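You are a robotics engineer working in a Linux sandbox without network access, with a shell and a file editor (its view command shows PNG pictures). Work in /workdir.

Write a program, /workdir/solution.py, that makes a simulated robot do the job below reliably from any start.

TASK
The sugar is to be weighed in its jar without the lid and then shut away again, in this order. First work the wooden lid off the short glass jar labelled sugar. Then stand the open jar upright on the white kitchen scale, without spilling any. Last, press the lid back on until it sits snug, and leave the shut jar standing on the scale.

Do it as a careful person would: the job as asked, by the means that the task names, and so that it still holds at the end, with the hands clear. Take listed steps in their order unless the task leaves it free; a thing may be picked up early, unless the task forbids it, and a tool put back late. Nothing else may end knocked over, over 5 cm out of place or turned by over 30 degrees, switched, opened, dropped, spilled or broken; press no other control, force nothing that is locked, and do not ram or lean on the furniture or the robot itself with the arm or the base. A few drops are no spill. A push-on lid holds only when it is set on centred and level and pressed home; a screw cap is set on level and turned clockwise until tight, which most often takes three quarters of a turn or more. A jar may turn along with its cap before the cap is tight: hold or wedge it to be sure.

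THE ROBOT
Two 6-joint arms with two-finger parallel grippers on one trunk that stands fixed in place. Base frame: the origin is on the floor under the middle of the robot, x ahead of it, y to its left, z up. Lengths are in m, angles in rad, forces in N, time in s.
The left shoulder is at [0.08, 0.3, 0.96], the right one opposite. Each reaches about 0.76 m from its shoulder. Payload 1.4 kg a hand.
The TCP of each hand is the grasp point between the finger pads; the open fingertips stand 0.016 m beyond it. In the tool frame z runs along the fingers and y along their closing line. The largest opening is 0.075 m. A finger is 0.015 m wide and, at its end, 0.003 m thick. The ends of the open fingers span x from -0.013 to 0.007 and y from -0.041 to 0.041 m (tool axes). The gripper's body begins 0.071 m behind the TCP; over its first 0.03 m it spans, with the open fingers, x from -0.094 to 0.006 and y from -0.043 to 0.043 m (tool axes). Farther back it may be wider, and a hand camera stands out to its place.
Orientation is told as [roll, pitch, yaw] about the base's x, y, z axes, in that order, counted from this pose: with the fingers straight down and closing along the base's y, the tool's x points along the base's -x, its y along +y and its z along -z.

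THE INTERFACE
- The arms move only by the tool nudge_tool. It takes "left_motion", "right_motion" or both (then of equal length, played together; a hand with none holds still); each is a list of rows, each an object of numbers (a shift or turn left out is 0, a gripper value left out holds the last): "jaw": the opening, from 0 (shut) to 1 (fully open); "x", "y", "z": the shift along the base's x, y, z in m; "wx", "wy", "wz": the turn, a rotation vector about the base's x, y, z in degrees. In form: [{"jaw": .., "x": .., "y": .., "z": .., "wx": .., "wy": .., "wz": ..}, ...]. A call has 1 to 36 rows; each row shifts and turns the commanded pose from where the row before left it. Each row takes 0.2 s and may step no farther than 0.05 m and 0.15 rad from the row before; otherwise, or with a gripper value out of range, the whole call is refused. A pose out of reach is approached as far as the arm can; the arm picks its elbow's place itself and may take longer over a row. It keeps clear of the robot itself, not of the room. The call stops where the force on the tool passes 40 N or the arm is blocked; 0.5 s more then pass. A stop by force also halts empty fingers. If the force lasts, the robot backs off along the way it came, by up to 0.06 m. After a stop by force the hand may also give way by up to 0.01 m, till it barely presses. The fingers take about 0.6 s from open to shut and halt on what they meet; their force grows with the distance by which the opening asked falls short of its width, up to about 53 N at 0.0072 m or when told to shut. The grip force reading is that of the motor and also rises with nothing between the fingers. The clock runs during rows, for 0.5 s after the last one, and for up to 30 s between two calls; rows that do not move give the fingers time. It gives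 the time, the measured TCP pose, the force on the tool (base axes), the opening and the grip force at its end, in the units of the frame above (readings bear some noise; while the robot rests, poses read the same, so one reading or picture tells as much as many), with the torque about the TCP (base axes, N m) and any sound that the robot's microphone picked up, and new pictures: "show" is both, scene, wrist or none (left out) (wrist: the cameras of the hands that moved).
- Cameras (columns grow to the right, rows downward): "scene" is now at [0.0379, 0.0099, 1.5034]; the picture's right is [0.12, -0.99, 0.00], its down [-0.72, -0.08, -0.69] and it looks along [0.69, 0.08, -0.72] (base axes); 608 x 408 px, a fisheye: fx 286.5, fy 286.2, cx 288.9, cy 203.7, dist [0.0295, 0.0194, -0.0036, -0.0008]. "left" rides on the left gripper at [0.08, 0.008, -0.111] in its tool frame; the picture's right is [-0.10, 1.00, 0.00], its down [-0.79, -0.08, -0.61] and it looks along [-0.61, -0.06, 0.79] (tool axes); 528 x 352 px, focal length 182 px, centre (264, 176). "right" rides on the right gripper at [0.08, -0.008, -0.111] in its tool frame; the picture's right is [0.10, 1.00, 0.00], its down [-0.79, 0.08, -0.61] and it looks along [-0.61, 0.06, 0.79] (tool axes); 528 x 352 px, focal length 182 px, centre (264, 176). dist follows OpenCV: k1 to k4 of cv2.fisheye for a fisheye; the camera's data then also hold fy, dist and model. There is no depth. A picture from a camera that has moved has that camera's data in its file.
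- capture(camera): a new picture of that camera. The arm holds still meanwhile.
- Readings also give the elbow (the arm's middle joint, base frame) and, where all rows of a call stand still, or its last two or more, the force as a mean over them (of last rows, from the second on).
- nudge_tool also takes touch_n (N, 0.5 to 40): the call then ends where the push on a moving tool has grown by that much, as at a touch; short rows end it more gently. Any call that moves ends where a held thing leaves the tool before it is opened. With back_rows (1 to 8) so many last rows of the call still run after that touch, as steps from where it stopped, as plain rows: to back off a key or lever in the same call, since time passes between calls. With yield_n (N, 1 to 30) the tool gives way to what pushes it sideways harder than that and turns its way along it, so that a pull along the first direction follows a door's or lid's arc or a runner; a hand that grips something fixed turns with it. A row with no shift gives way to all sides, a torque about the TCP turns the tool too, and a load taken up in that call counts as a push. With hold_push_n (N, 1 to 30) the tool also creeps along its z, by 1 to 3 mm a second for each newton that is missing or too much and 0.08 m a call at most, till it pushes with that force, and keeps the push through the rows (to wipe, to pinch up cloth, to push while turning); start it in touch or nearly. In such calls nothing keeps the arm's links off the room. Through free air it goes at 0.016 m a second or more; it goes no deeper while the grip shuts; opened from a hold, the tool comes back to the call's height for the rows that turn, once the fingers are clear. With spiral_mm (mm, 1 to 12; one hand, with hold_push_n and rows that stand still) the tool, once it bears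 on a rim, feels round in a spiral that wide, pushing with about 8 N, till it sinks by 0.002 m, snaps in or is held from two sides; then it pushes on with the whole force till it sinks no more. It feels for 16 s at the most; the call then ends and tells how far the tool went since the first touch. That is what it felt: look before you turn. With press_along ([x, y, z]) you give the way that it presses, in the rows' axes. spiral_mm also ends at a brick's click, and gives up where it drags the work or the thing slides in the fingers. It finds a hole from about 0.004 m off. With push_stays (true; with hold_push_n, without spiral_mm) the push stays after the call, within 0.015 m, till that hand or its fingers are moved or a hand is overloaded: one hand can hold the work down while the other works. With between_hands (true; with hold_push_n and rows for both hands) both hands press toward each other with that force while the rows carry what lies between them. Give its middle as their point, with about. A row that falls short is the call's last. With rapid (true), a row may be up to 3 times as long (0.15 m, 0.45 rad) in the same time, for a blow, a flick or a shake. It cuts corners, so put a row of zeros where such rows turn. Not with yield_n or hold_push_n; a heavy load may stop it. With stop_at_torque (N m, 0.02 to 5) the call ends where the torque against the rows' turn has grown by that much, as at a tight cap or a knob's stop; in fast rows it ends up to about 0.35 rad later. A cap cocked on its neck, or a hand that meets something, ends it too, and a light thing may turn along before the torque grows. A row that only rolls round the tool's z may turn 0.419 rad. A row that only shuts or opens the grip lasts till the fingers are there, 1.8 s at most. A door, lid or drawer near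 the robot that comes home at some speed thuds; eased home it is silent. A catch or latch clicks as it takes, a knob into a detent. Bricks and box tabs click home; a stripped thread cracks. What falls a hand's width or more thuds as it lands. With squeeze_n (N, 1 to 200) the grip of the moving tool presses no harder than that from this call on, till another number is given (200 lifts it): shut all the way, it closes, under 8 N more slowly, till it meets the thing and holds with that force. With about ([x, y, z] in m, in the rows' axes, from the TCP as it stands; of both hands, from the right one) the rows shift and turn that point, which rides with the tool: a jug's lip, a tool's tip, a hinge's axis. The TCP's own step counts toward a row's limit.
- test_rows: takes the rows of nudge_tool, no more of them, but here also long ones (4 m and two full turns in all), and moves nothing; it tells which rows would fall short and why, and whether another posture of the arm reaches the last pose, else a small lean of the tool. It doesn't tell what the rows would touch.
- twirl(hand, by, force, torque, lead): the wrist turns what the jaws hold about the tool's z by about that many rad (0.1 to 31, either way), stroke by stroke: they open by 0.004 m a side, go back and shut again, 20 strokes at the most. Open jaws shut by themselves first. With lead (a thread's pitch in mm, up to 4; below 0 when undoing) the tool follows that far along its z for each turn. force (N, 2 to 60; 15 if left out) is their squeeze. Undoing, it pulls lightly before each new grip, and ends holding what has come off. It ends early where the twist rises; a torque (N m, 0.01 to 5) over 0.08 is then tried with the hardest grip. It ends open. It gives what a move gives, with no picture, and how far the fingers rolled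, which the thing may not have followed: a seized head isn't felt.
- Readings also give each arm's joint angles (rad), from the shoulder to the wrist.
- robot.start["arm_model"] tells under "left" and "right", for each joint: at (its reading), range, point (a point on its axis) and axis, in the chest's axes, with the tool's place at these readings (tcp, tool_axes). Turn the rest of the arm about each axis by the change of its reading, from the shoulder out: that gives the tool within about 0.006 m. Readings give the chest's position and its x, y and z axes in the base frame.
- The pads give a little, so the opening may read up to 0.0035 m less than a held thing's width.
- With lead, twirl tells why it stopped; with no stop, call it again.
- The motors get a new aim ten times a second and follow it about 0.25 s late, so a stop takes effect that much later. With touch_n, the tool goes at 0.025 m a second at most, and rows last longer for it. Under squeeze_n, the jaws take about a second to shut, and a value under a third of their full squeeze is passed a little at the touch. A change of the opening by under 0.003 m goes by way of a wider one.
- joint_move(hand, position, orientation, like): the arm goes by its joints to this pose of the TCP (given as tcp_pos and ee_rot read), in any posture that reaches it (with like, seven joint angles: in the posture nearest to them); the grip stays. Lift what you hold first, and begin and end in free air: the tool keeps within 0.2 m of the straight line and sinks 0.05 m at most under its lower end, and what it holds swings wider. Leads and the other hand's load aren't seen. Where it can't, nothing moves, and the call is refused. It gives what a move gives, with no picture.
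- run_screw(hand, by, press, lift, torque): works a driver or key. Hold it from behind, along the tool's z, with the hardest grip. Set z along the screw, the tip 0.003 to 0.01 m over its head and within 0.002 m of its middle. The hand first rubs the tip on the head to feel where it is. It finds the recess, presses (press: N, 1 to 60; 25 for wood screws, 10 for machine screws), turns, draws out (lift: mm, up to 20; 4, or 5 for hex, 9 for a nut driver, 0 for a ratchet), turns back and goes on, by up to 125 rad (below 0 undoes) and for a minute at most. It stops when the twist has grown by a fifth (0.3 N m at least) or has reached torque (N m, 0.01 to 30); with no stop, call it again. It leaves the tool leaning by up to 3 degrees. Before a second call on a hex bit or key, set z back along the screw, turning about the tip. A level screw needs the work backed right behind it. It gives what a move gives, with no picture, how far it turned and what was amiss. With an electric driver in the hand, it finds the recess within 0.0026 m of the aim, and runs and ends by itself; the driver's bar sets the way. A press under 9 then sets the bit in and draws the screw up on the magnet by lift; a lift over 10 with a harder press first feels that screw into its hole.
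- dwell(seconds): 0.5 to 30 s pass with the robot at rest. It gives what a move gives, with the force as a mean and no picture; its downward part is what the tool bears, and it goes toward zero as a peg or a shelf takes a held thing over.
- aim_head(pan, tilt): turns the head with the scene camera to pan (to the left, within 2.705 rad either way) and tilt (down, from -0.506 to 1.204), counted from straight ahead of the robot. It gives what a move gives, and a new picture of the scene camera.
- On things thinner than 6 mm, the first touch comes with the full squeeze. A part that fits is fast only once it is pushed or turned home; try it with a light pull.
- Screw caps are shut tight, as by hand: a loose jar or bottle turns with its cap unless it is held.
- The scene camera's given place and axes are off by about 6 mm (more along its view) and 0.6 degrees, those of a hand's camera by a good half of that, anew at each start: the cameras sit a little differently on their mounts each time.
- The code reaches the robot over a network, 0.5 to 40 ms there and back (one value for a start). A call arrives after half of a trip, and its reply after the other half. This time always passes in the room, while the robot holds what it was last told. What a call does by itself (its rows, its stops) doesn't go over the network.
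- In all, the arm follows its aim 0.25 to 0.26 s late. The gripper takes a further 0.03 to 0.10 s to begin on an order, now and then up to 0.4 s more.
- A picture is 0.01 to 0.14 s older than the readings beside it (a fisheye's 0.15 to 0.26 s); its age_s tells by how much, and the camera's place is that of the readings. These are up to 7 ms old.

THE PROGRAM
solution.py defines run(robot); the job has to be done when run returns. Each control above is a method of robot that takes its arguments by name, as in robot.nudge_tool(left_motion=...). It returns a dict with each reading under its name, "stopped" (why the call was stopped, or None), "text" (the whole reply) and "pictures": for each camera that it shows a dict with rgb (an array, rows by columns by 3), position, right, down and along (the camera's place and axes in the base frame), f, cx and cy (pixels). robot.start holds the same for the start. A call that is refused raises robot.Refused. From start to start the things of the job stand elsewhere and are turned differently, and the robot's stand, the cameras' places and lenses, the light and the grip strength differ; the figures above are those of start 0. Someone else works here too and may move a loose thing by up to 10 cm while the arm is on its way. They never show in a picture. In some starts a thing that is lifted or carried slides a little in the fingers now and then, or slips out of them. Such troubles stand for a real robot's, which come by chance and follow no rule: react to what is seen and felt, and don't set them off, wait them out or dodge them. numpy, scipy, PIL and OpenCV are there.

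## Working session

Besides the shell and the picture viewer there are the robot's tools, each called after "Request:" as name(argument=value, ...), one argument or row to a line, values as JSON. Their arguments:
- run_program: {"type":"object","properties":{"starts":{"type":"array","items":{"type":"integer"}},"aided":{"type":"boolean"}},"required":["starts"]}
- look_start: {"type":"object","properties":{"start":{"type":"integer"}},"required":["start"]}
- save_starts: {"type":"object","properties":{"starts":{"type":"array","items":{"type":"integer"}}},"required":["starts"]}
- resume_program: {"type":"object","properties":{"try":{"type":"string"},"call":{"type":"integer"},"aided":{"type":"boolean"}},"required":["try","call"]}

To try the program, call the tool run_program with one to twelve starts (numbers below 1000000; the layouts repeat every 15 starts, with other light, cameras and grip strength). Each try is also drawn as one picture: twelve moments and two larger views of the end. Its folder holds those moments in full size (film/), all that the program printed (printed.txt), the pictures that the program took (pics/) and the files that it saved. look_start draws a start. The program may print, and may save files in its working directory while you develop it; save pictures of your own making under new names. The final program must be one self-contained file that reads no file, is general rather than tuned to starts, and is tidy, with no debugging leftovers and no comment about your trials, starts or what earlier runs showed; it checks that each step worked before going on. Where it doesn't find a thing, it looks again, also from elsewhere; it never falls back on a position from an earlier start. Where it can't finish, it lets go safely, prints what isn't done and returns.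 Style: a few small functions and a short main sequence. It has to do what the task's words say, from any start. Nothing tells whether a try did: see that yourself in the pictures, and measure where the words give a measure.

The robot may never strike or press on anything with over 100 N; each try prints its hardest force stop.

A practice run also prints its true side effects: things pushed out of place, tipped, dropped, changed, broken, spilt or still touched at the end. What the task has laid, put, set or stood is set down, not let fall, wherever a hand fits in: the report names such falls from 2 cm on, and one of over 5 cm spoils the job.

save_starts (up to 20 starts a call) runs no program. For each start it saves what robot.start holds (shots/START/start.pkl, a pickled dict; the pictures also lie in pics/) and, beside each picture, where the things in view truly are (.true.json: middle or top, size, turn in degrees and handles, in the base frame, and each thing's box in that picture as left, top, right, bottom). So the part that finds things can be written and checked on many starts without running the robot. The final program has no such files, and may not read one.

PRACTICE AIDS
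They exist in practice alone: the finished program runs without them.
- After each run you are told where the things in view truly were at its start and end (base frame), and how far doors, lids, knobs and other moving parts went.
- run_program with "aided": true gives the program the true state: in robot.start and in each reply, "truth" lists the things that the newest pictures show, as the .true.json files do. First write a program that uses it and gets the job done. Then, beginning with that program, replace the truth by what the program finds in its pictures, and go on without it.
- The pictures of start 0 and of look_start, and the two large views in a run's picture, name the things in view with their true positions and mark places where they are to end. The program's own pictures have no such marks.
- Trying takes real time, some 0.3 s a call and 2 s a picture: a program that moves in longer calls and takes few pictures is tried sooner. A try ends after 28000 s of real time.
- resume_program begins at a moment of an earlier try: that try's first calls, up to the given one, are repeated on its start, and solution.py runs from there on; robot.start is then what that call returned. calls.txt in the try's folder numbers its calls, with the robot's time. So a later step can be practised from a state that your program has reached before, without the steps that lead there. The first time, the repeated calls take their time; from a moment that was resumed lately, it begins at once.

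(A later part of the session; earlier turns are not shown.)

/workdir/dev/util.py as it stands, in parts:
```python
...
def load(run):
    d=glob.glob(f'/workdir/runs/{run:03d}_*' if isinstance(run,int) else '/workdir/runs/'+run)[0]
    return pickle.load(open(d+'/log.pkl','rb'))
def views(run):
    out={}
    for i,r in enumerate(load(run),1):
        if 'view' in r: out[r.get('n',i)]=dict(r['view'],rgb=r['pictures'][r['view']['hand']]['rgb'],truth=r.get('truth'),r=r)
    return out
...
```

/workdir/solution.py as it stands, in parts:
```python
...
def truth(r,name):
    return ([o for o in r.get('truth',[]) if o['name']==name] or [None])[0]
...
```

View /workdir/view/s.png

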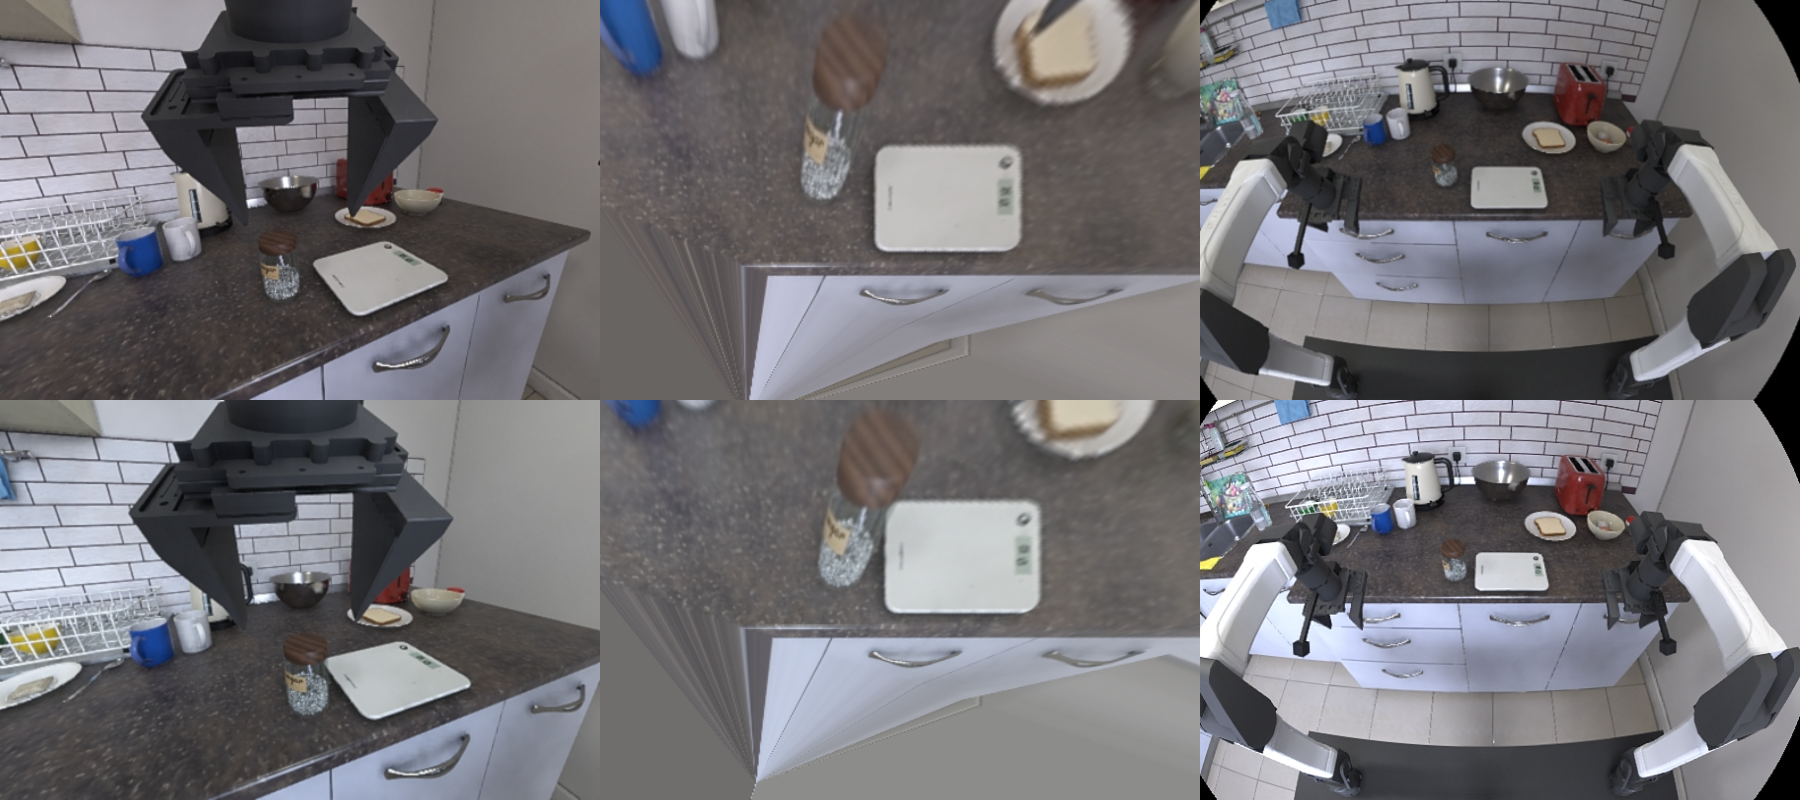

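```bash
cd /workdir/dev; cat > sol.py <<'E'
"""Open the sugar jar, stand it on the kitchen scale and press its lid back on."""
import cv2
import numpy as np
from scipy.ndimage import gaussian_filter1d
from scipy.spatial.transform import Rotation as Rot

UP = np.array([0, 0, 1.0])
DOWNWARD = np.diag([-1.0, 1, -1])
WRIST = np.array([0.0445, 0, 0.24])
STIFFNESS = np.array([80, 80, 80, 80, 10, 10, 10.0])
FINGER = np.array([[-33.5, 0, -24], [-21, 0, -4], [-5.1, 0, 16], [6, 0, 16], [6, 2.6, 16],
                   [6, 7.4, -10.7], [6, 15.5, -30], [6, 23, -48]]) / 1000
COUNTER, SLAB = 0.88, 0.03
SCALE = np.array([0.17, 0.22, 0.018])
PAN_OFFSET = 0.018
GLASS = np.array([[36, 8], [36, 80], [34.5, 85], [28.5, 91], [28.5, 107]]) / 1000
LID = np.array([[35.5, 97], [35.5, 115.5], [34, 117]]) / 1000
LID_HEIGHT = 0.107
WEIGHT = 3.6
SHORT = 0.007
CELL = 0.002


class Trouble(Exception):
    pass


def heading(az):
    return np.array([np.cos(np.radians(az)), np.sin(np.radians(az)), 0])


def facing(az, lean):
    return Rot.from_euler("ZY", [az, -lean], degrees=True).as_matrix() @ DOWNWARD


def stance(foot, az, lean, height, back=SHORT):
    return foot + height * UP - back * heading(az), facing(az, lean)


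def between(start, end):
    return np.r_[end[0] - start[0], Rot.from_matrix(end[1] @ start[1].T).as_rotvec()]


def axes(pic):
    return np.stack([pic["right"], pic["down"], pic["along"]], 1)


def project(pic, points):
    c = (points - pic["position"]) @ axes(pic)
    if "dist" in pic:
        r = np.hypot(c[..., 0], c[..., 1]) + 1e-9
        t = np.arctan2(r, c[..., 2])
        s = t * np.polyval(np.r_[pic["dist"][::-1], 1], t * t) / r
    else:
        s = 1 / np.maximum(c[..., 2], 1e-3)
    return c[..., :2] * s[..., None] * [pic["f"], pic.get("fy", pic["f"])] + [pic["cx"] - 0.5, pic["cy"] - 0.5]


def sample(image, pixels):
    return cv2.remap(image, pixels.astype("f4"), None, cv2.INTER_LINEAR, borderMode=cv2.BORDER_REPLICATE)


def top_view(pic, z):
    x, y = np.meshgrid(np.arange(0.35, 0.9, CELL), np.arange(-0.5, 0.5, CELL), indexing="ij")
    places = np.stack([x, y, np.full_like(x, z)], -1)
    return np.log(cv2.GaussianBlur(sample(pic["rgb"].astype("f4"), project(pic, places)), (0, 0), 1) + 6), places


def spot_jar(pic):
    view, places = top_view(pic, COUNTER + LID_HEIGHT + 0.003)
    view -= np.median(view[(np.abs(places[..., 0] - 0.65) < 0.1) & (np.abs(places[..., 1]) < 0.3)], axis=0)
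    wood = (np.interp(view[..., 0] - view[..., 1], [0.05, 0.14, 0.36, 0.5], [0, 1, 1, 0])
            * np.interp(np.abs(view.mean(2) + 0.1), [0.4, 0.7], [1, 0]))
    radius = np.hypot(*np.mgrid[-30:31, -30:31]) * CELL
    disc, ring = radius <= 0.034, np.abs(radius - 0.05) <= 0.006
    score = cv2.filter2D(wood, -1, disc / disc.sum() - ring / ring.sum())
    if score.max() > 0.6:
        return np.r_[places.reshape(-1, 3)[score.argmax(), :2], COUNTER]


def spot_scale(pic):
    view, places = top_view(pic, COUNTER + SCALE[2])
    grey = view.min(2)
    dark, white = np.percentile(grey[places[..., 0] > 0.55], [40, 97])
    mask = cv2.morphologyEx((grey > white - 0.35 * (white - dark)).astype("u1"), cv2.MORPH_OPEN, np.ones((5, 5)))
    for contour in cv2.findContours(mask, cv2.RETR_LIST, cv2.CHAIN_APPROX_NONE)[0]:
        (u, v), size, angle = cv2.minAreaRect(contour)
        if np.allclose(np.sort(size) * CELL, SCALE[:2], rtol=0.12) and cv2.contourArea(contour) > 0.9 * np.prod(size):
            along = heading(90 - angle if size[0] > size[1] else -angle)
            return places[0, 0] + [v * CELL, u * CELL, 0], along * np.sign(along[1])


def spot_edge(pic):
    view, places = top_view(pic, COUNTER - SLAB)
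    fall = -gaussian_filter1d(view.mean(2), 1.5, axis=0, order=1)[:, np.abs(places[0, :, 1]) < 0.25]
    return places[np.percentile(fall, 35, axis=1).argmax(), 0, 0]


def room_turn(pic):
    grey = cv2.resize(cv2.cvtColor(pic["rgb"], cv2.COLOR_RGB2GRAY), None, fx=2, fy=2, interpolation=cv2.INTER_CUBIC)
    grey = np.clip(grey * (150 / np.percentile(grey, 75)), 0, 255).astype("u1")
    ends = cv2.createLineSegmentDetector().detect(grey)[0].reshape(-1, 2, 2) / 2 + 0.25
    middle, length = ends.mean(1), np.linalg.norm(ends[:, 0] - ends[:, 1], axis=1)
    keep = (length > 10) & ((np.abs(middle[:, 0] - pic["cx"]) > 150) | (middle[:, 1] < 135))
    rays = np.insert((ends[keep] - [pic["cx"], pic["cy"]]) / pic["f"], 2, 1, axis=2) @ axes(pic).T
    planes = np.cross(rays[:, 0], rays[:, 1])
    planes /= np.linalg.norm(planes, axis=1, keepdims=True)
    spread = 0.004 + 0.25 / length[keep]
    turns = Rot.from_rotvec(np.radians(np.mgrid[-9:9:13j, -9:9:13j, -9:9:13j].reshape(3, -1).T)).as_matrix()
    votes = np.sqrt(length[keep]) * np.exp(-0.5 * (np.abs(turns @ planes.T).min(1) / (spread + 0.01)) ** 2)
    turn = turns[votes.sum(1).argmax()]
    for slack in [2] * 5 + [1] * 10:
        turned = planes @ turn.T
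        axis = np.eye(3)[np.abs(turned).argmin(1)]
        miss, slope = (turned * axis).sum(1), np.cross(turned, axis)
        weighted = slope.T / (spread * (1 + (miss / (spread * slack)) ** 2)) ** 2
        turn = Rot.from_rotvec(-np.linalg.solve(weighted @ slope + 100 * np.eye(3), weighted @ miss)).as_matrix() @ turn
    return turn


def trace(pic, corners):
    steps = np.diff(project(pic, corners), axis=0)
    length = np.linalg.norm(steps, axis=1) + 1e-9
    run = np.r_[0, np.cumsum(length)]
    marks = np.arange(1, run[-1], 2)
    points = np.stack([np.interp(marks, run, c) for c in corners.T], 1)
    return points, (steps[:, ::-1] * [1, -1] / length[:, None])[np.searchsorted(run, marks) - 1]


def lid_outline(pic, foot):
    points = foot + np.array([r * heading(az) + z * UP for r, z in LID for az in np.arange(0, 360, 7.5)])
    hull = cv2.convexHull(project(pic, points).astype("f4"), returnPoints=False)[:, 0]
    return trace(pic, points[np.r_[hull, hull[0]]])


def glass_outline(pic, foot):
    eye = pic["position"] - foot
    near, sides = np.degrees(np.arctan2(eye[1], eye[0])), np.degrees(np.arccos(GLASS[:, 0] / np.hypot(*eye[:2])))
    rim = np.linspace(-sides[-1], sides[-1] - 360 * (eye[2] > GLASS[-1, 1]), 14)[1:-1]
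    profile = np.r_[GLASS, [GLASS[-1]] * len(rim), GLASS[::-1]]
    turns = near + np.r_[-sides, rim, sides[::-1]]
    return trace(pic, foot + np.array([r * heading(az) + z * UP for (r, z), az in zip(profile, turns)]))


def fit(pic, outline, place, image, reaches):
    for reach in reaches:
        points, normals = outline(pic, place)
        pixels = project(pic, points)
        seen = ((pixels > 3) & (pixels < np.array(image.shape[1::-1]) - 4)).all(1)
        if seen.sum() < 20:
            return place, 0
        points, normals, pixels = points[seen], normals[seen], pixels[seen]
        across = np.arange(-reach - 3, reach + 3.01, 0.25)
        rise = gaussian_filter1d(sample(image, pixels[:, None] + across[:, None] * normals[:, None]), 3, axis=1, order=1)
        rise = np.maximum(rise, 0) if rise.ndim == 2 else np.linalg.norm(rise, axis=2)
        rise *= np.exp(-0.25 * (across / reach) ** 2) * (np.abs(across) <= reach)
        miss = offset = across[rise.argmax(1)]
        strength = np.minimum(rise.max(1) / (np.percentile(rise.max(1), 60) + 1e-9), 1)
        slope = np.stack([((project(pic, points + 1e-4 * e) - pixels) * normals).sum(1) / 1e-4 for e in np.eye(3)], 1)
        for slack in (reach, reach / 2, reach / 3, max(reach / 4, 0.5)):
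            weighted = slope.T * strength / (1 + (miss / slack) ** 2)
            shift = np.linalg.solve(weighted @ slope + 1e3 * np.eye(3), weighted @ offset)
            miss = offset - slope @ shift
        place = place + shift
    return place, np.mean((np.abs(miss) < 0.8) & (strength > 0.2))


def seek(pic, outline, guess, span, likeness):
    ray = guess + LID_HEIGHT * UP - pic["position"]
    step = 2 * (ray @ pic["along"]) / pic["f"]
    ray /= np.linalg.norm(ray)
    side = np.cross(UP, ray) / np.hypot(*ray[:2])
    shifts = (np.mgrid[-span:span:step, -span:span:3 * step].reshape(2, -1).T @ [side, ray])[:, None]
    found = []
    for rise in np.arange(-min(span, 0.03), min(span, 0.03), step):
        place = guess + rise * np.cross(ray, side)
        points, normals = outline(pic, place)
        few = np.linspace(0, len(points) - 1, 60).astype(int)
        score = likeness(points[few] + shifts, normals[few]).mean(1)
        found.append((score.max(), place + shifts[score.argmax(), 0]))
    return max(found, key=lambda f: f[0])


def woodness(rgb):
    log = np.log(cv2.GaussianBlur(rgb.astype("f4"), (0, 0), 0.8) + 6)
    log -= np.median((log - log.mean(2, keepdims=True))[log.mean(2) > np.median(log)], axis=0)
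    return (np.interp(log[..., 0] - log[..., 1], [0.08, 0.2, 0.55, 0.8], [0, 1, 1, 0])
            * np.interp(log[..., 1] - log[..., 2], [-0.02, 0.08], [0, 1])).astype("f4")


def greenness(rgb):
    image = cv2.GaussianBlur(rgb.astype("f4"), (0, 0), 0.8)
    image /= np.median(image[image.mean(2) > np.median(image)], axis=0)
    return (image[..., 1] - (image[..., 0] + image[..., 2]) / 2) / (image.mean(2) + 0.08)


def find_lid(pic, guess, span):
    root, wood = np.sqrt(pic["rgb"].astype("f4")), woodness(pic["rgb"])
    slopes = [cv2.Sobel(cv2.GaussianBlur(root, (0, 0), 1.3), -1, *k, scale=1 / 8) for k in ((1, 0), (0, 1))]

    def likeness(points, n):
        pixels = project(pic, points)
        du, dv = (sample(s, pixels) for s in slopes)
        across = np.linalg.norm(du * n[:, :1] + dv * n[:, 1:], axis=2)
        along = np.linalg.norm(du * n[:, 1:] - dv * n[:, :1], axis=2)
        inside = sample(wood, 0.7 * pixels + 0.3 * pixels.mean(1, keepdims=True))
        return np.maximum(across - along, 0) / (across + 0.2) + 0.4 * inside

    score, foot = seek(pic, lid_outline, guess, span, likeness)
    foot, share = fit(pic, lid_outline, foot, root, (3, 2, 2, 1.5))
    return foot, score, share


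def find_glass(pic, guess, span):
    green = greenness(pic["rgb"])

    def likeness(points, normals):
        pixels = project(pic, points)
        return np.tanh((sample(green, pixels - 2 * normals) - sample(green, pixels + 2 * normals)) / 0.03)

    score, foot = seek(pic, glass_outline, guess, span, likeness)
    foot, share = fit(pic, glass_outline, foot, -green, (3, 2, 2, 1.5))
    return foot, score, share


class Hand:
    def __init__(self, robot, name, readings):
        self.robot, self.name, self.readings = robot, name, readings
        self.turn, self.force, self.holding = np.eye(3), 0, False
        self.aim = place, rot = self.read()
        edge = FINGER + [0, self.gap() / 2, 0]

        def outline(pic, tip):
            return map(np.concatenate, zip(*(trace(pic, tip + e @ rot.T) for e in (edge, edge[::-1] * [1, -1, 1]))))

        pic = readings["pictures"][name]
        seen, _ = fit(pic, outline, place, np.sqrt(pic["rgb"].astype("f4").mean(2)), (10, 8, 6, 4, 3, 2, 2))
        self.mount = (place - seen) @ rot

    def gap(self):
        return self.readings[self.name + "_finger_gap"]

    def read(self):
        rot = Rot.from_euler("xyz", self.readings[self.name + "_ee_rot"]).as_matrix() @ DOWNWARD
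        return np.array(self.readings[self.name + "_tcp_pos"]), rot

    def pose(self):
        place, rot = self.read()
        return place + (self.turn @ rot - rot) @ WRIST, self.turn @ rot

    def chain(self, angles):
        model, rot, shift, lines = self.readings["arm_model"][self.name], np.eye(3), np.zeros(3), []
        for angle, point, axis in zip(angles - model["at"], np.array(model["point"]), np.array(model["axis"])):
            lines.append((rot @ point + shift, rot @ axis))
            turn = Rot.from_rotvec(axis * angle).as_matrix()
            shift, rot = shift + rot @ (point - turn @ point), rot @ turn
        tcp = rot @ model["tcp"] + shift
        return (tcp, rot), np.array([np.cross(axis, tcp - point)[2] for point, axis in lines])

    def lead(self, force):
        angles = np.array(self.readings[self.name + "_joint angles"])
        pose, levers = self.chain(angles)
        return between(pose, self.chain(angles + force * levers / STIFFNESS)[0])

    def play(self, rows, **options):
        reply = self.robot.nudge_tool(**{self.name + "_motion": rows}, **options)
        self.readings.update(reply, sounds=self.readings["sounds"] + str(reply.get("heard")))
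        if reply["stopped"] or "reach" in reply["text"]:
            self.aim, self.force = self.read(), 0
        if self.holding and self.gap() < 0.06:
            self.holding = False
            raise Trouble(f"the {self.name} hand lost its hold")
        if reply["stopped"]:
            raise Trouble(f"the {self.name} hand was stopped: {reply['stopped']}")

    def shift(self, motion, step=0.02):
        count = int(min(35, 1 + max(np.linalg.norm(motion[:3]) / step, np.linalg.norm(motion[3:]) / 0.12)))
        self.play([dict(zip(("x", "y", "z", "wx", "wy", "wz"), np.r_[motion[:3], np.degrees(motion[3:])] / count))] * count)

    def go(self, place, rot, force=None, step=0.02):
        rot, force = self.turn.T @ rot, self.force if force is None else force
        aim = place - (self.turn @ rot - rot) @ WRIST, rot
        motion = between(self.aim, aim) + self.lead(force) - self.lead(self.force)
        self.aim, self.force = aim, force
        self.shift(motion, step)

    def bear(self, force):
        motion, self.force = self.lead(force) - self.lead(self.force), force
        self.shift(motion, 0.01)

    def reach(self, place, rot, within=0.001, tries=8, **options):
        self.go(place, rot, **options)
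        for _ in range(tries):
            miss = between(self.read(), self.aim)
            if np.linalg.norm(miss[:3]) < within and np.linalg.norm(miss[3:]) < 0.012:
                break
            self.shift(miss)

    def grip(self):
        self.play([{"jaw": 0}, {}, {}])
        self.holding = 0.064 < self.gap() < 0.0735
        if not self.holding:
            raise Trouble(f"the {self.name} hand found nothing to grip")

    def release(self):
        self.holding = False
        self.bear(0)
        self.play([{"jaw": 1}, {}, {}])

    def look(self):
        self.play([{}], show="wrist")
        pic, (place, rot) = self.readings["pictures"][self.name], self.read()
        self.turn = room_turn(pic)
        position = self.pose()[0] + self.turn @ (pic["position"] - place + rot @ self.mount)
        return dict(pic, position=position, **{k: self.turn @ pic[k] for k in ("right", "down", "along")})

    def rest(self):
        self.go(np.array([0.36, 0.3 if self.name == "left" else -0.3, 1.07]), facing(0, 25), step=0.035)


def survey(robot, spot, what):
    for pan, tilt in ((0, 0.85), (0.35, 0.7), (-0.35, 1.0)):
        found = spot(robot.aim_head(pan=pan, tilt=tilt)["pictures"]["scene"])
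        if found is not None:
            return found
    raise Trouble(f"{what} is not to be seen")


def close_in(hand, foot, az, lean, height):
    hand.go(*stance(foot, az, lean, 0.18, 0.12), step=0.035)
    for back, rise, span in ((0.065, 0.012, 0.045), (0.03, 0, 0.015), (SHORT, 0, 0.01)):
        foot, score, share = find_lid(hand.look(), foot, span)
        if score < 0.55:
            raise Trouble("the jar is not where it was")
        hand.reach(*stance(foot, az, lean, height + rise, back), within=0.001 + rise / 4)
    hand.look()
    hand.grip()
    return foot


def fetch(robot, left):
    scale, _ = survey(robot, spot_scale, "the scale")
    foot = survey(robot, spot_jar, "the jar")
    left.go(scale + [-0.17, 0.1, 0.21], facing(-20, 40), step=0.035)
    pic = left.look()
    (middle, along), edge = spot_scale(pic), spot_edge(pic)
    az = np.degrees(np.arctan2(foot[1] - 0.3, foot[0] - 0.06))
    foot = close_in(left, foot + middle - scale, az, 68, 0.065)
    bench = np.array([edge + 0.05, middle[1] + SCALE[1] / 2 + 0.06, foot[2]])
    left.reach(*stance(foot, az, 68, 0.08), within=0.003, force=WEIGHT, step=0.01)
    left.look()
    left.go(*stance(np.array([foot[0], max(foot[1], bench[1]), foot[2]]), az, 68, 0.08))
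    left.go(*stance(bench, -40, 68, 0.08))
    left.look()
    left.reach(*stance(bench, -40, 68, 0.075), within=0.002)
    left.go(*stance(bench, -40, 68, 0.063), step=0.005)
    left.release()
    left.reach(*stance(bench, -40, 68, 0.065), within=0.002)
    bench = find_lid(left.look(), bench, 0.015)[0]
    pan = np.r_[(middle + PAN_OFFSET * along)[:2], bench[2] + SCALE[2]]
    return bench, pan


def open_jar(left, right, bench):
    for lean, height in ((80, 0.05), (90, 0.035), (90, 0.022)):
        left.reach(*stance(bench, -40, lean, height), within=0.0015, step=0.01)
    left.grip()
    left.readings["sounds"] = ""
    foot = close_in(right, bench, 70, 78, LID_HEIGHT + 0.002)
    for pull in range(1, 21):
        if "pop" in left.readings["sounds"]:
            break
        left.bear(-pull)
        right.bear(pull)
    else:
        raise Trouble("the lid does not come off")
    right.go(*stance(foot, 70, 78, LID_HEIGHT + 0.045), force=0, step=0.01)
    right.look()
    right.go(*stance(foot + [-0.01, -0.12, 0], 50, 78, LID_HEIGHT + 0.05))
    right.go(*stance(foot + [0.05, -0.33, 0], 10, 78, LID_HEIGHT + 0.05))
    left.release()
    return foot - bench


def weigh(robot, left, foot, pan):
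    left.reach(*stance(foot, -40, 80, 0.066), within=0.002, step=0.01)
    find_glass(left.look(), foot, 0.01)
    left.grip()
    survey(robot, spot_scale, "the scale")
    left.reach(*stance(foot, -40, 80, 0.066 + SCALE[2] + 0.015), within=0.003, force=WEIGHT, step=0.01)
    find_glass(left.look(), foot + (SCALE[2] + 0.015) * UP, 0.01)
    place = pan - 0.012 * heading(-28)
    left.go(*stance(place, -28, 80, 0.081))
    left.look()
    left.reach(*stance(place, -28, 80, 0.076), within=0.002)
    left.go(*stance(place, -28, 80, 0.064), step=0.005)
    left.release()
    left.reach(*stance(place, -28, 80, 0.068), within=0.002)
    left.go(*stance(place, -28, 80, 0.07, 0.07))
    left.go(*stance(place, -50, 78, 0.15, 0.11))
    return find_glass(left.look(), place, 0.02)[0]


def shut_jar(left, right, place, foot):
    right.go(*stance(foot, 35, 78, LID_HEIGHT + 0.045, 0.07))
    foot = find_glass(right.look(), foot, 0.03)[0]
    right.reach(*stance(foot, 35, 78, LID_HEIGHT + 0.03), within=0.002)
    right.readings["sounds"] = ""
    for attempt in range(4):
        for _ in range(4):
            pic = right.look()
            foot = find_glass(pic, foot, 0.01)[0]
            lid = find_lid(pic, right.pose()[0] + SHORT * heading(35) - LID_HEIGHT * UP, 0.01)[0]
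            side = left.look()
            place = find_glass(side, place, 0.01)[0]
            find_lid(side, place + lid - foot, 0.008)
            seat = right.pose()[0] + foot - lid
            right.reach(seat + 0.022 * UP, facing(35, 78), within=0.0007)
            if np.linalg.norm((foot - lid)[:2]) < 0.001:
                break
        for height in (0.014, 0.007, 0):
            right.reach(seat + height * UP, facing(35, 78), tries=2, step=0.004)
        pic = right.look()
        find_glass(pic, foot, 0.01)
        left.look()
        if right.pose()[0][2] < seat[2] + 0.005:
            for push in np.arange(1.5, 18, 1.5):
                right.bear(-push)
                if "snap" in right.readings["sounds"]:
                    right.look()
                    right.release()
                    right.look()
                    right.go(*stance(foot, 35, 78, LID_HEIGHT + 0.005, 0.08))
                    find_lid(right.look(), foot, 0.02)
                    return
        right.reach(seat + 0.03 * UP, facing(35, 78), within=0.002, force=0)
    raise Trouble("the lid does not go on")


def run(robot):
    readings = dict(robot.start, sounds="")
    left, right = Hand(robot, "left", readings), Hand(robot, "right", readings)
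    try:
        left.rest()
        right.rest()
        bench, pan = fetch(robot, left)
        offset = open_jar(left, right, bench)
        place = weigh(robot, left, bench, pan)
        shut_jar(left, right, place, place + offset)
        print("Done.")
    except Trouble as trouble:
        print("Not finished:", trouble)
        robot.aim_head(pan=0, tilt=0.85)
        left.look()
        right.look()
E
cat > wrap.py <<'E'


import pickle, sys, traceback
np.set_printoptions(precision=1, suppress=True, linewidth=200)
LOG = []; FINDS = []
def _truth(r, name):
    return ([o for o in r.get('truth') or [] if o['name'] == name] or [None])[0]
def _where():
    return '/'.join(f.name for f in traceback.extract_stack() if f.filename == __file__ and f.name[0] != '_' and f.name not in ('run', 'call', 'play', 'shift'))
class _Rec:
    def __init__(s, robot): s.robot = robot; s.start = robot.start; s.Refused = robot.Refused
    def __getattr__(s, k):
        def call(**kw):
            r = getattr(s.robot, k)(**kw); LOG.append(dict(r, args=(k, kw), n=len(LOG) + 1, where=_where()))
            extra = [l for l in r['text'].split('\n') if not l.startswith(('left_', 'right_', 'chest', 'head', 'time', 'left joints', 'right joints'))]
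            if extra or r['stopped']: print('   !!', len(LOG), _where(), r['stopped'], extra)
            return r
        return call
_look = Hand.look
def _look2(s):
    pic = _look(s); r = LOG[-1]; pos, rot = s.pose(); pic['n'] = len(LOG)
    r['view'] = dict(pic, rgb=None, hand=s.name, tcp=pos, rot=rot); z = rot[:, 2]
    print(len(LOG), _where(), s.name, 't %.0f' % r['time'], pos * 1e3, 'az %.0f th %.1f roll %.1f' % (np.degrees(np.arctan2(z[1], z[0])), np.degrees(np.arccos(-z[2])), np.degrees(rot[2, 1])),
          'turn', np.degrees(Rot.from_matrix(s.turn).as_rotvec()), 'gap', s.gap(),
          [(n, np.array(o['centre']) * 1e3 - [0, 0, h], o['tilt']) for n, nm, h in (('jar', 'sugar jar', 54), ('lid', 'sugar jar lid', 107)) for o in [_truth(r, nm)] if o])
    return pic
Hand.look = _look2
def _logged(name):
    f = globals()[name]
    def _g(pic, *a):
        out = f(pic, *a); FINDS.append((name, pic.get('n', len(LOG)), a, out))
        show = lambda o: o * 1e3 if isinstance(o, np.ndarray) else o if o is None else round(float(o), 3)
        print('      ', name, *[show(o) for o in (out if isinstance(out, tuple) else [out])])
        return out
    globals()[name] = _g
for _n in [n for n in globals() if n.startswith(('find_', 'spot_'))]: _logged(_n)
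_run = run
def run(robot):
    try: _run(_Rec(robot))
    finally:
        pickle.dump(LOG, open('log.pkl', 'wb')); pickle.dump(FINDS, open('finds.pkl', 'wb'))
E
cat sol.py wrap.py > ../solution.py
cat > t10.py <<'E'
from sol import *
import pickle,json,time
np.set_printoptions(precision=1,suppress=True,linewidth=200)
for s in range(35):
    S=pickle.load(open(f'/workdir/shots/{s}/start.pkl','rb')); pic=S['pictures']['scene']
    T={o['name']:o for o in json.load(open(f'/workdir/shots/{s}/pics/000_scene.true.json'))['things']}
    sc=spot_scale(pic); j=spot_jar(pic); e=spot_edge(pic); t=np.array(T['kitchen scale']['centre'])
    print(s,None if sc is None else ((sc[0]-t)[:2]*1e3,sc[1]*100,round((sc[0][0]-e)*1e3)),(j-T['sugar jar']['centre'])[:2]*1e3)
from util import views,truth
for run in ('009_start4','009_start11'):
    v=views(run)[5]; print(spot_scale(v)[0]*1e3,spot_edge(v),truth(v,'kitchen scale')['centre'])
for k in (7,17,22,68,71,75):
    v=views('009_start4')[k]; t=np.array(truth(v,'sugar jar')['centre'])-0.054*UP; t0=time.time(); f=find_lid(v,t,0.045); print(k,(f[0]-t)*1e3,f[1:],time.time()-t0)
for k in (118,120,126,127):
    v=views('011_start4')[k]; t=np.array(truth(v,'sugar jar')['centre'])-0.054*UP; t0=time.time(); f=find_glass(v,t+(v['hand']=='right')*0.02*UP,0.03); print(k,(f[0]-t)*1e3,f[1:],time.time()-t0)
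E
python t10.py
```

```text
0 (array([-21.,  -1.]), array([ -0., 100.,  -0.]), 93) [-15.  -4.]
1 (array([-1.4,  8.1]), array([ -1.9, 100. ,  -0. ]), 97) [-8.  5.]
2 (array([-11.,  -2.]), array([ -0., 100.,  -0.]), 95) [-10.  -4.]
3 (array([21., -1.]), array([ -0., 100.,  -0.]), 99) [20.  6.]
4 (array([-16.,   8.]), array([ -0., 100.,  -0.]), 92) [-17.   6.]
5 (array([12.5,  1.2]), array([  1.7, 100. ,   0. ]), 92) [19.  0.]
6 (array([10., -4.]), array([  0., 100.,   0.]), 96) [13. -4.]
7 (array([-3., 18.]), array([ -0., 100.,  -0.]), 93) [-1. 17.]
8 (array([8., 1.]), array([ -0., 100.,  -0.]), 98) [13.  3.]
9 (array([-14.,  -1.]), array([ -0., 100.,  -0.]), 94) [-9.  0.]
10 (array([-6., -3.]), array([ -0., 100.,  -0.]), 94) [-5. -3.]
11 (array([ 8., -0.]), array([ -0., 100.,  -0.]), 96) [8. 3.]
12 (array([  8., -13.]), array([ -0., 100.,  -0.]), 94) [ 12. -12.]
13 (array([21.6, -1.8]), array([  1.6, 100. ,   0. ]), 96) [26.  0.]
14 (array([22.,  7.]), array([ -0., 100.,  -0.]), 96) [23.  8.]
15 None [7. 4.]
16 (array([ 7., 14.]), array([ -0., 100.,  -0.]), 95) [ 8. 19.]
17 (array([14.,  4.]), array([ -0., 100.,  -0.]), 96) [16.  6.]
18 (array([3., 6.]), array([ -0., 100.,  -0.]), 93) [4. 8.]
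19 (array([ 0., -3.]), array([ -0., 100.,  -0.]), 94) [ 1. -4.]
20 (array([-2.,  5.]), array([ -0., 100.,  -0.]), 94) [1. 4.]
21 (array([-4.,  6.]), array([ -0., 100.,  -0.]), 96) [-9.  6.]
22 (array([-6.,  5.]), array([ -0., 100.,  -0.]), 96) [-7.  3.]
23 (array([-14.,   3.]), array([ -0., 100.,  -0.]), 92) [-19.  -1.]
24 (array([3., 8.]), array([ -0., 100.,  -0.]), 95) [ 5. 10.]
25 (array([-14.,  -1.]), array([ -0., 100.,  -0.]), 94) [-13.  -3.]
26 (array([-19.,  -9.]), array([ -0., 100.,  -0.]), 95) [-18.  -9.]
27 (array([-4., -6.]), array([ -0., 100.,  -0.]), 98) [-10.  -4.]
28 (array([-12.,   6.]), array([ -0., 100.,  -0.]), 92) [-8.  2.]
29 (array([-11.,   5.]), array([ -0., 100.,  -0.]), 93) [-9.  0.]
30 None [-9. -2.]
31 (array([1.8, 2.2]), array([  2., 100.,   0.]), 92) [8. 1.]
32 (array([-22.,   3.]), array([ -0., 100.,  -0.]), 92) [-26.   0.]
33 (array([-10.,  10.]), array([ -0., 100.,  -0.]), 94) [-6.  6.]
34 (array([ 7., -3.]), array([ -0., 100.,  -0.]), 97) [11.  0.]
[626. -73. 898.] 0.5320000000000001 [0.63, -0.08, 0.889]
[694. -95. 898.] 0.5920000000000002 [0.68, -0.08, 0.889]
7 [10.3 -0.7 -5.6] (np.float64(0.866824751612567), np.float64(0.8309859154929577)) 0.19603466987609863
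17 [ 9.9 -3.4 -2.9] (np.float64(0.9322711051087168), np.float64(1.0)) 0.2803614139556885
22 [ 8.5 -4.  -2.8] (np.float64(0.8532380837106843), np.float64(0.8737864077669902)) 0.4395143985748291
68 [-9.4 19.2 22.7] (np.float64(0.6782393081194878), np.float64(0.7727272727272727)) 0.2084038257598877
71 [-13.1  18.2  27.9] (np.float64(0.7835519420961387), np.float64(0.9148936170212766)) 0.4514458179473877
75 [-14.6  18.4  29.7] (np.float64(0.8274052240807469), np.float64(0.9553571428571429)) 0.9107284545898438
118 [ 6.4 -1.2 -6.3] (np.float32(0.53729355), np.float64(0.5971223021582733)) 0.09576773643493652
120 [-15.5  11.1  35.9] (np.float32(0.6020241), np.float64(0.6891891891891891)) 0.11108541488647461
126 [-16.5   9.5  35.1] (np.float32(0.5566355), np.float64(0.7453703703703703)) 0.2246081829071045
127 [ 9.7 -4.3  7.5] (np.float32(0.58191), np.float64(0.6402877697841727)) 0.07462882995605469
```

```bash
cd /workdir/dev; sed -i 's/0.3 if self.name == "left" else -0.3, 1.07/0.36 if self.name == "left" else -0.36, 1.07/' sol.py; cat sol.py wrap.py > ../solution.py
```

```text
(no output)
```

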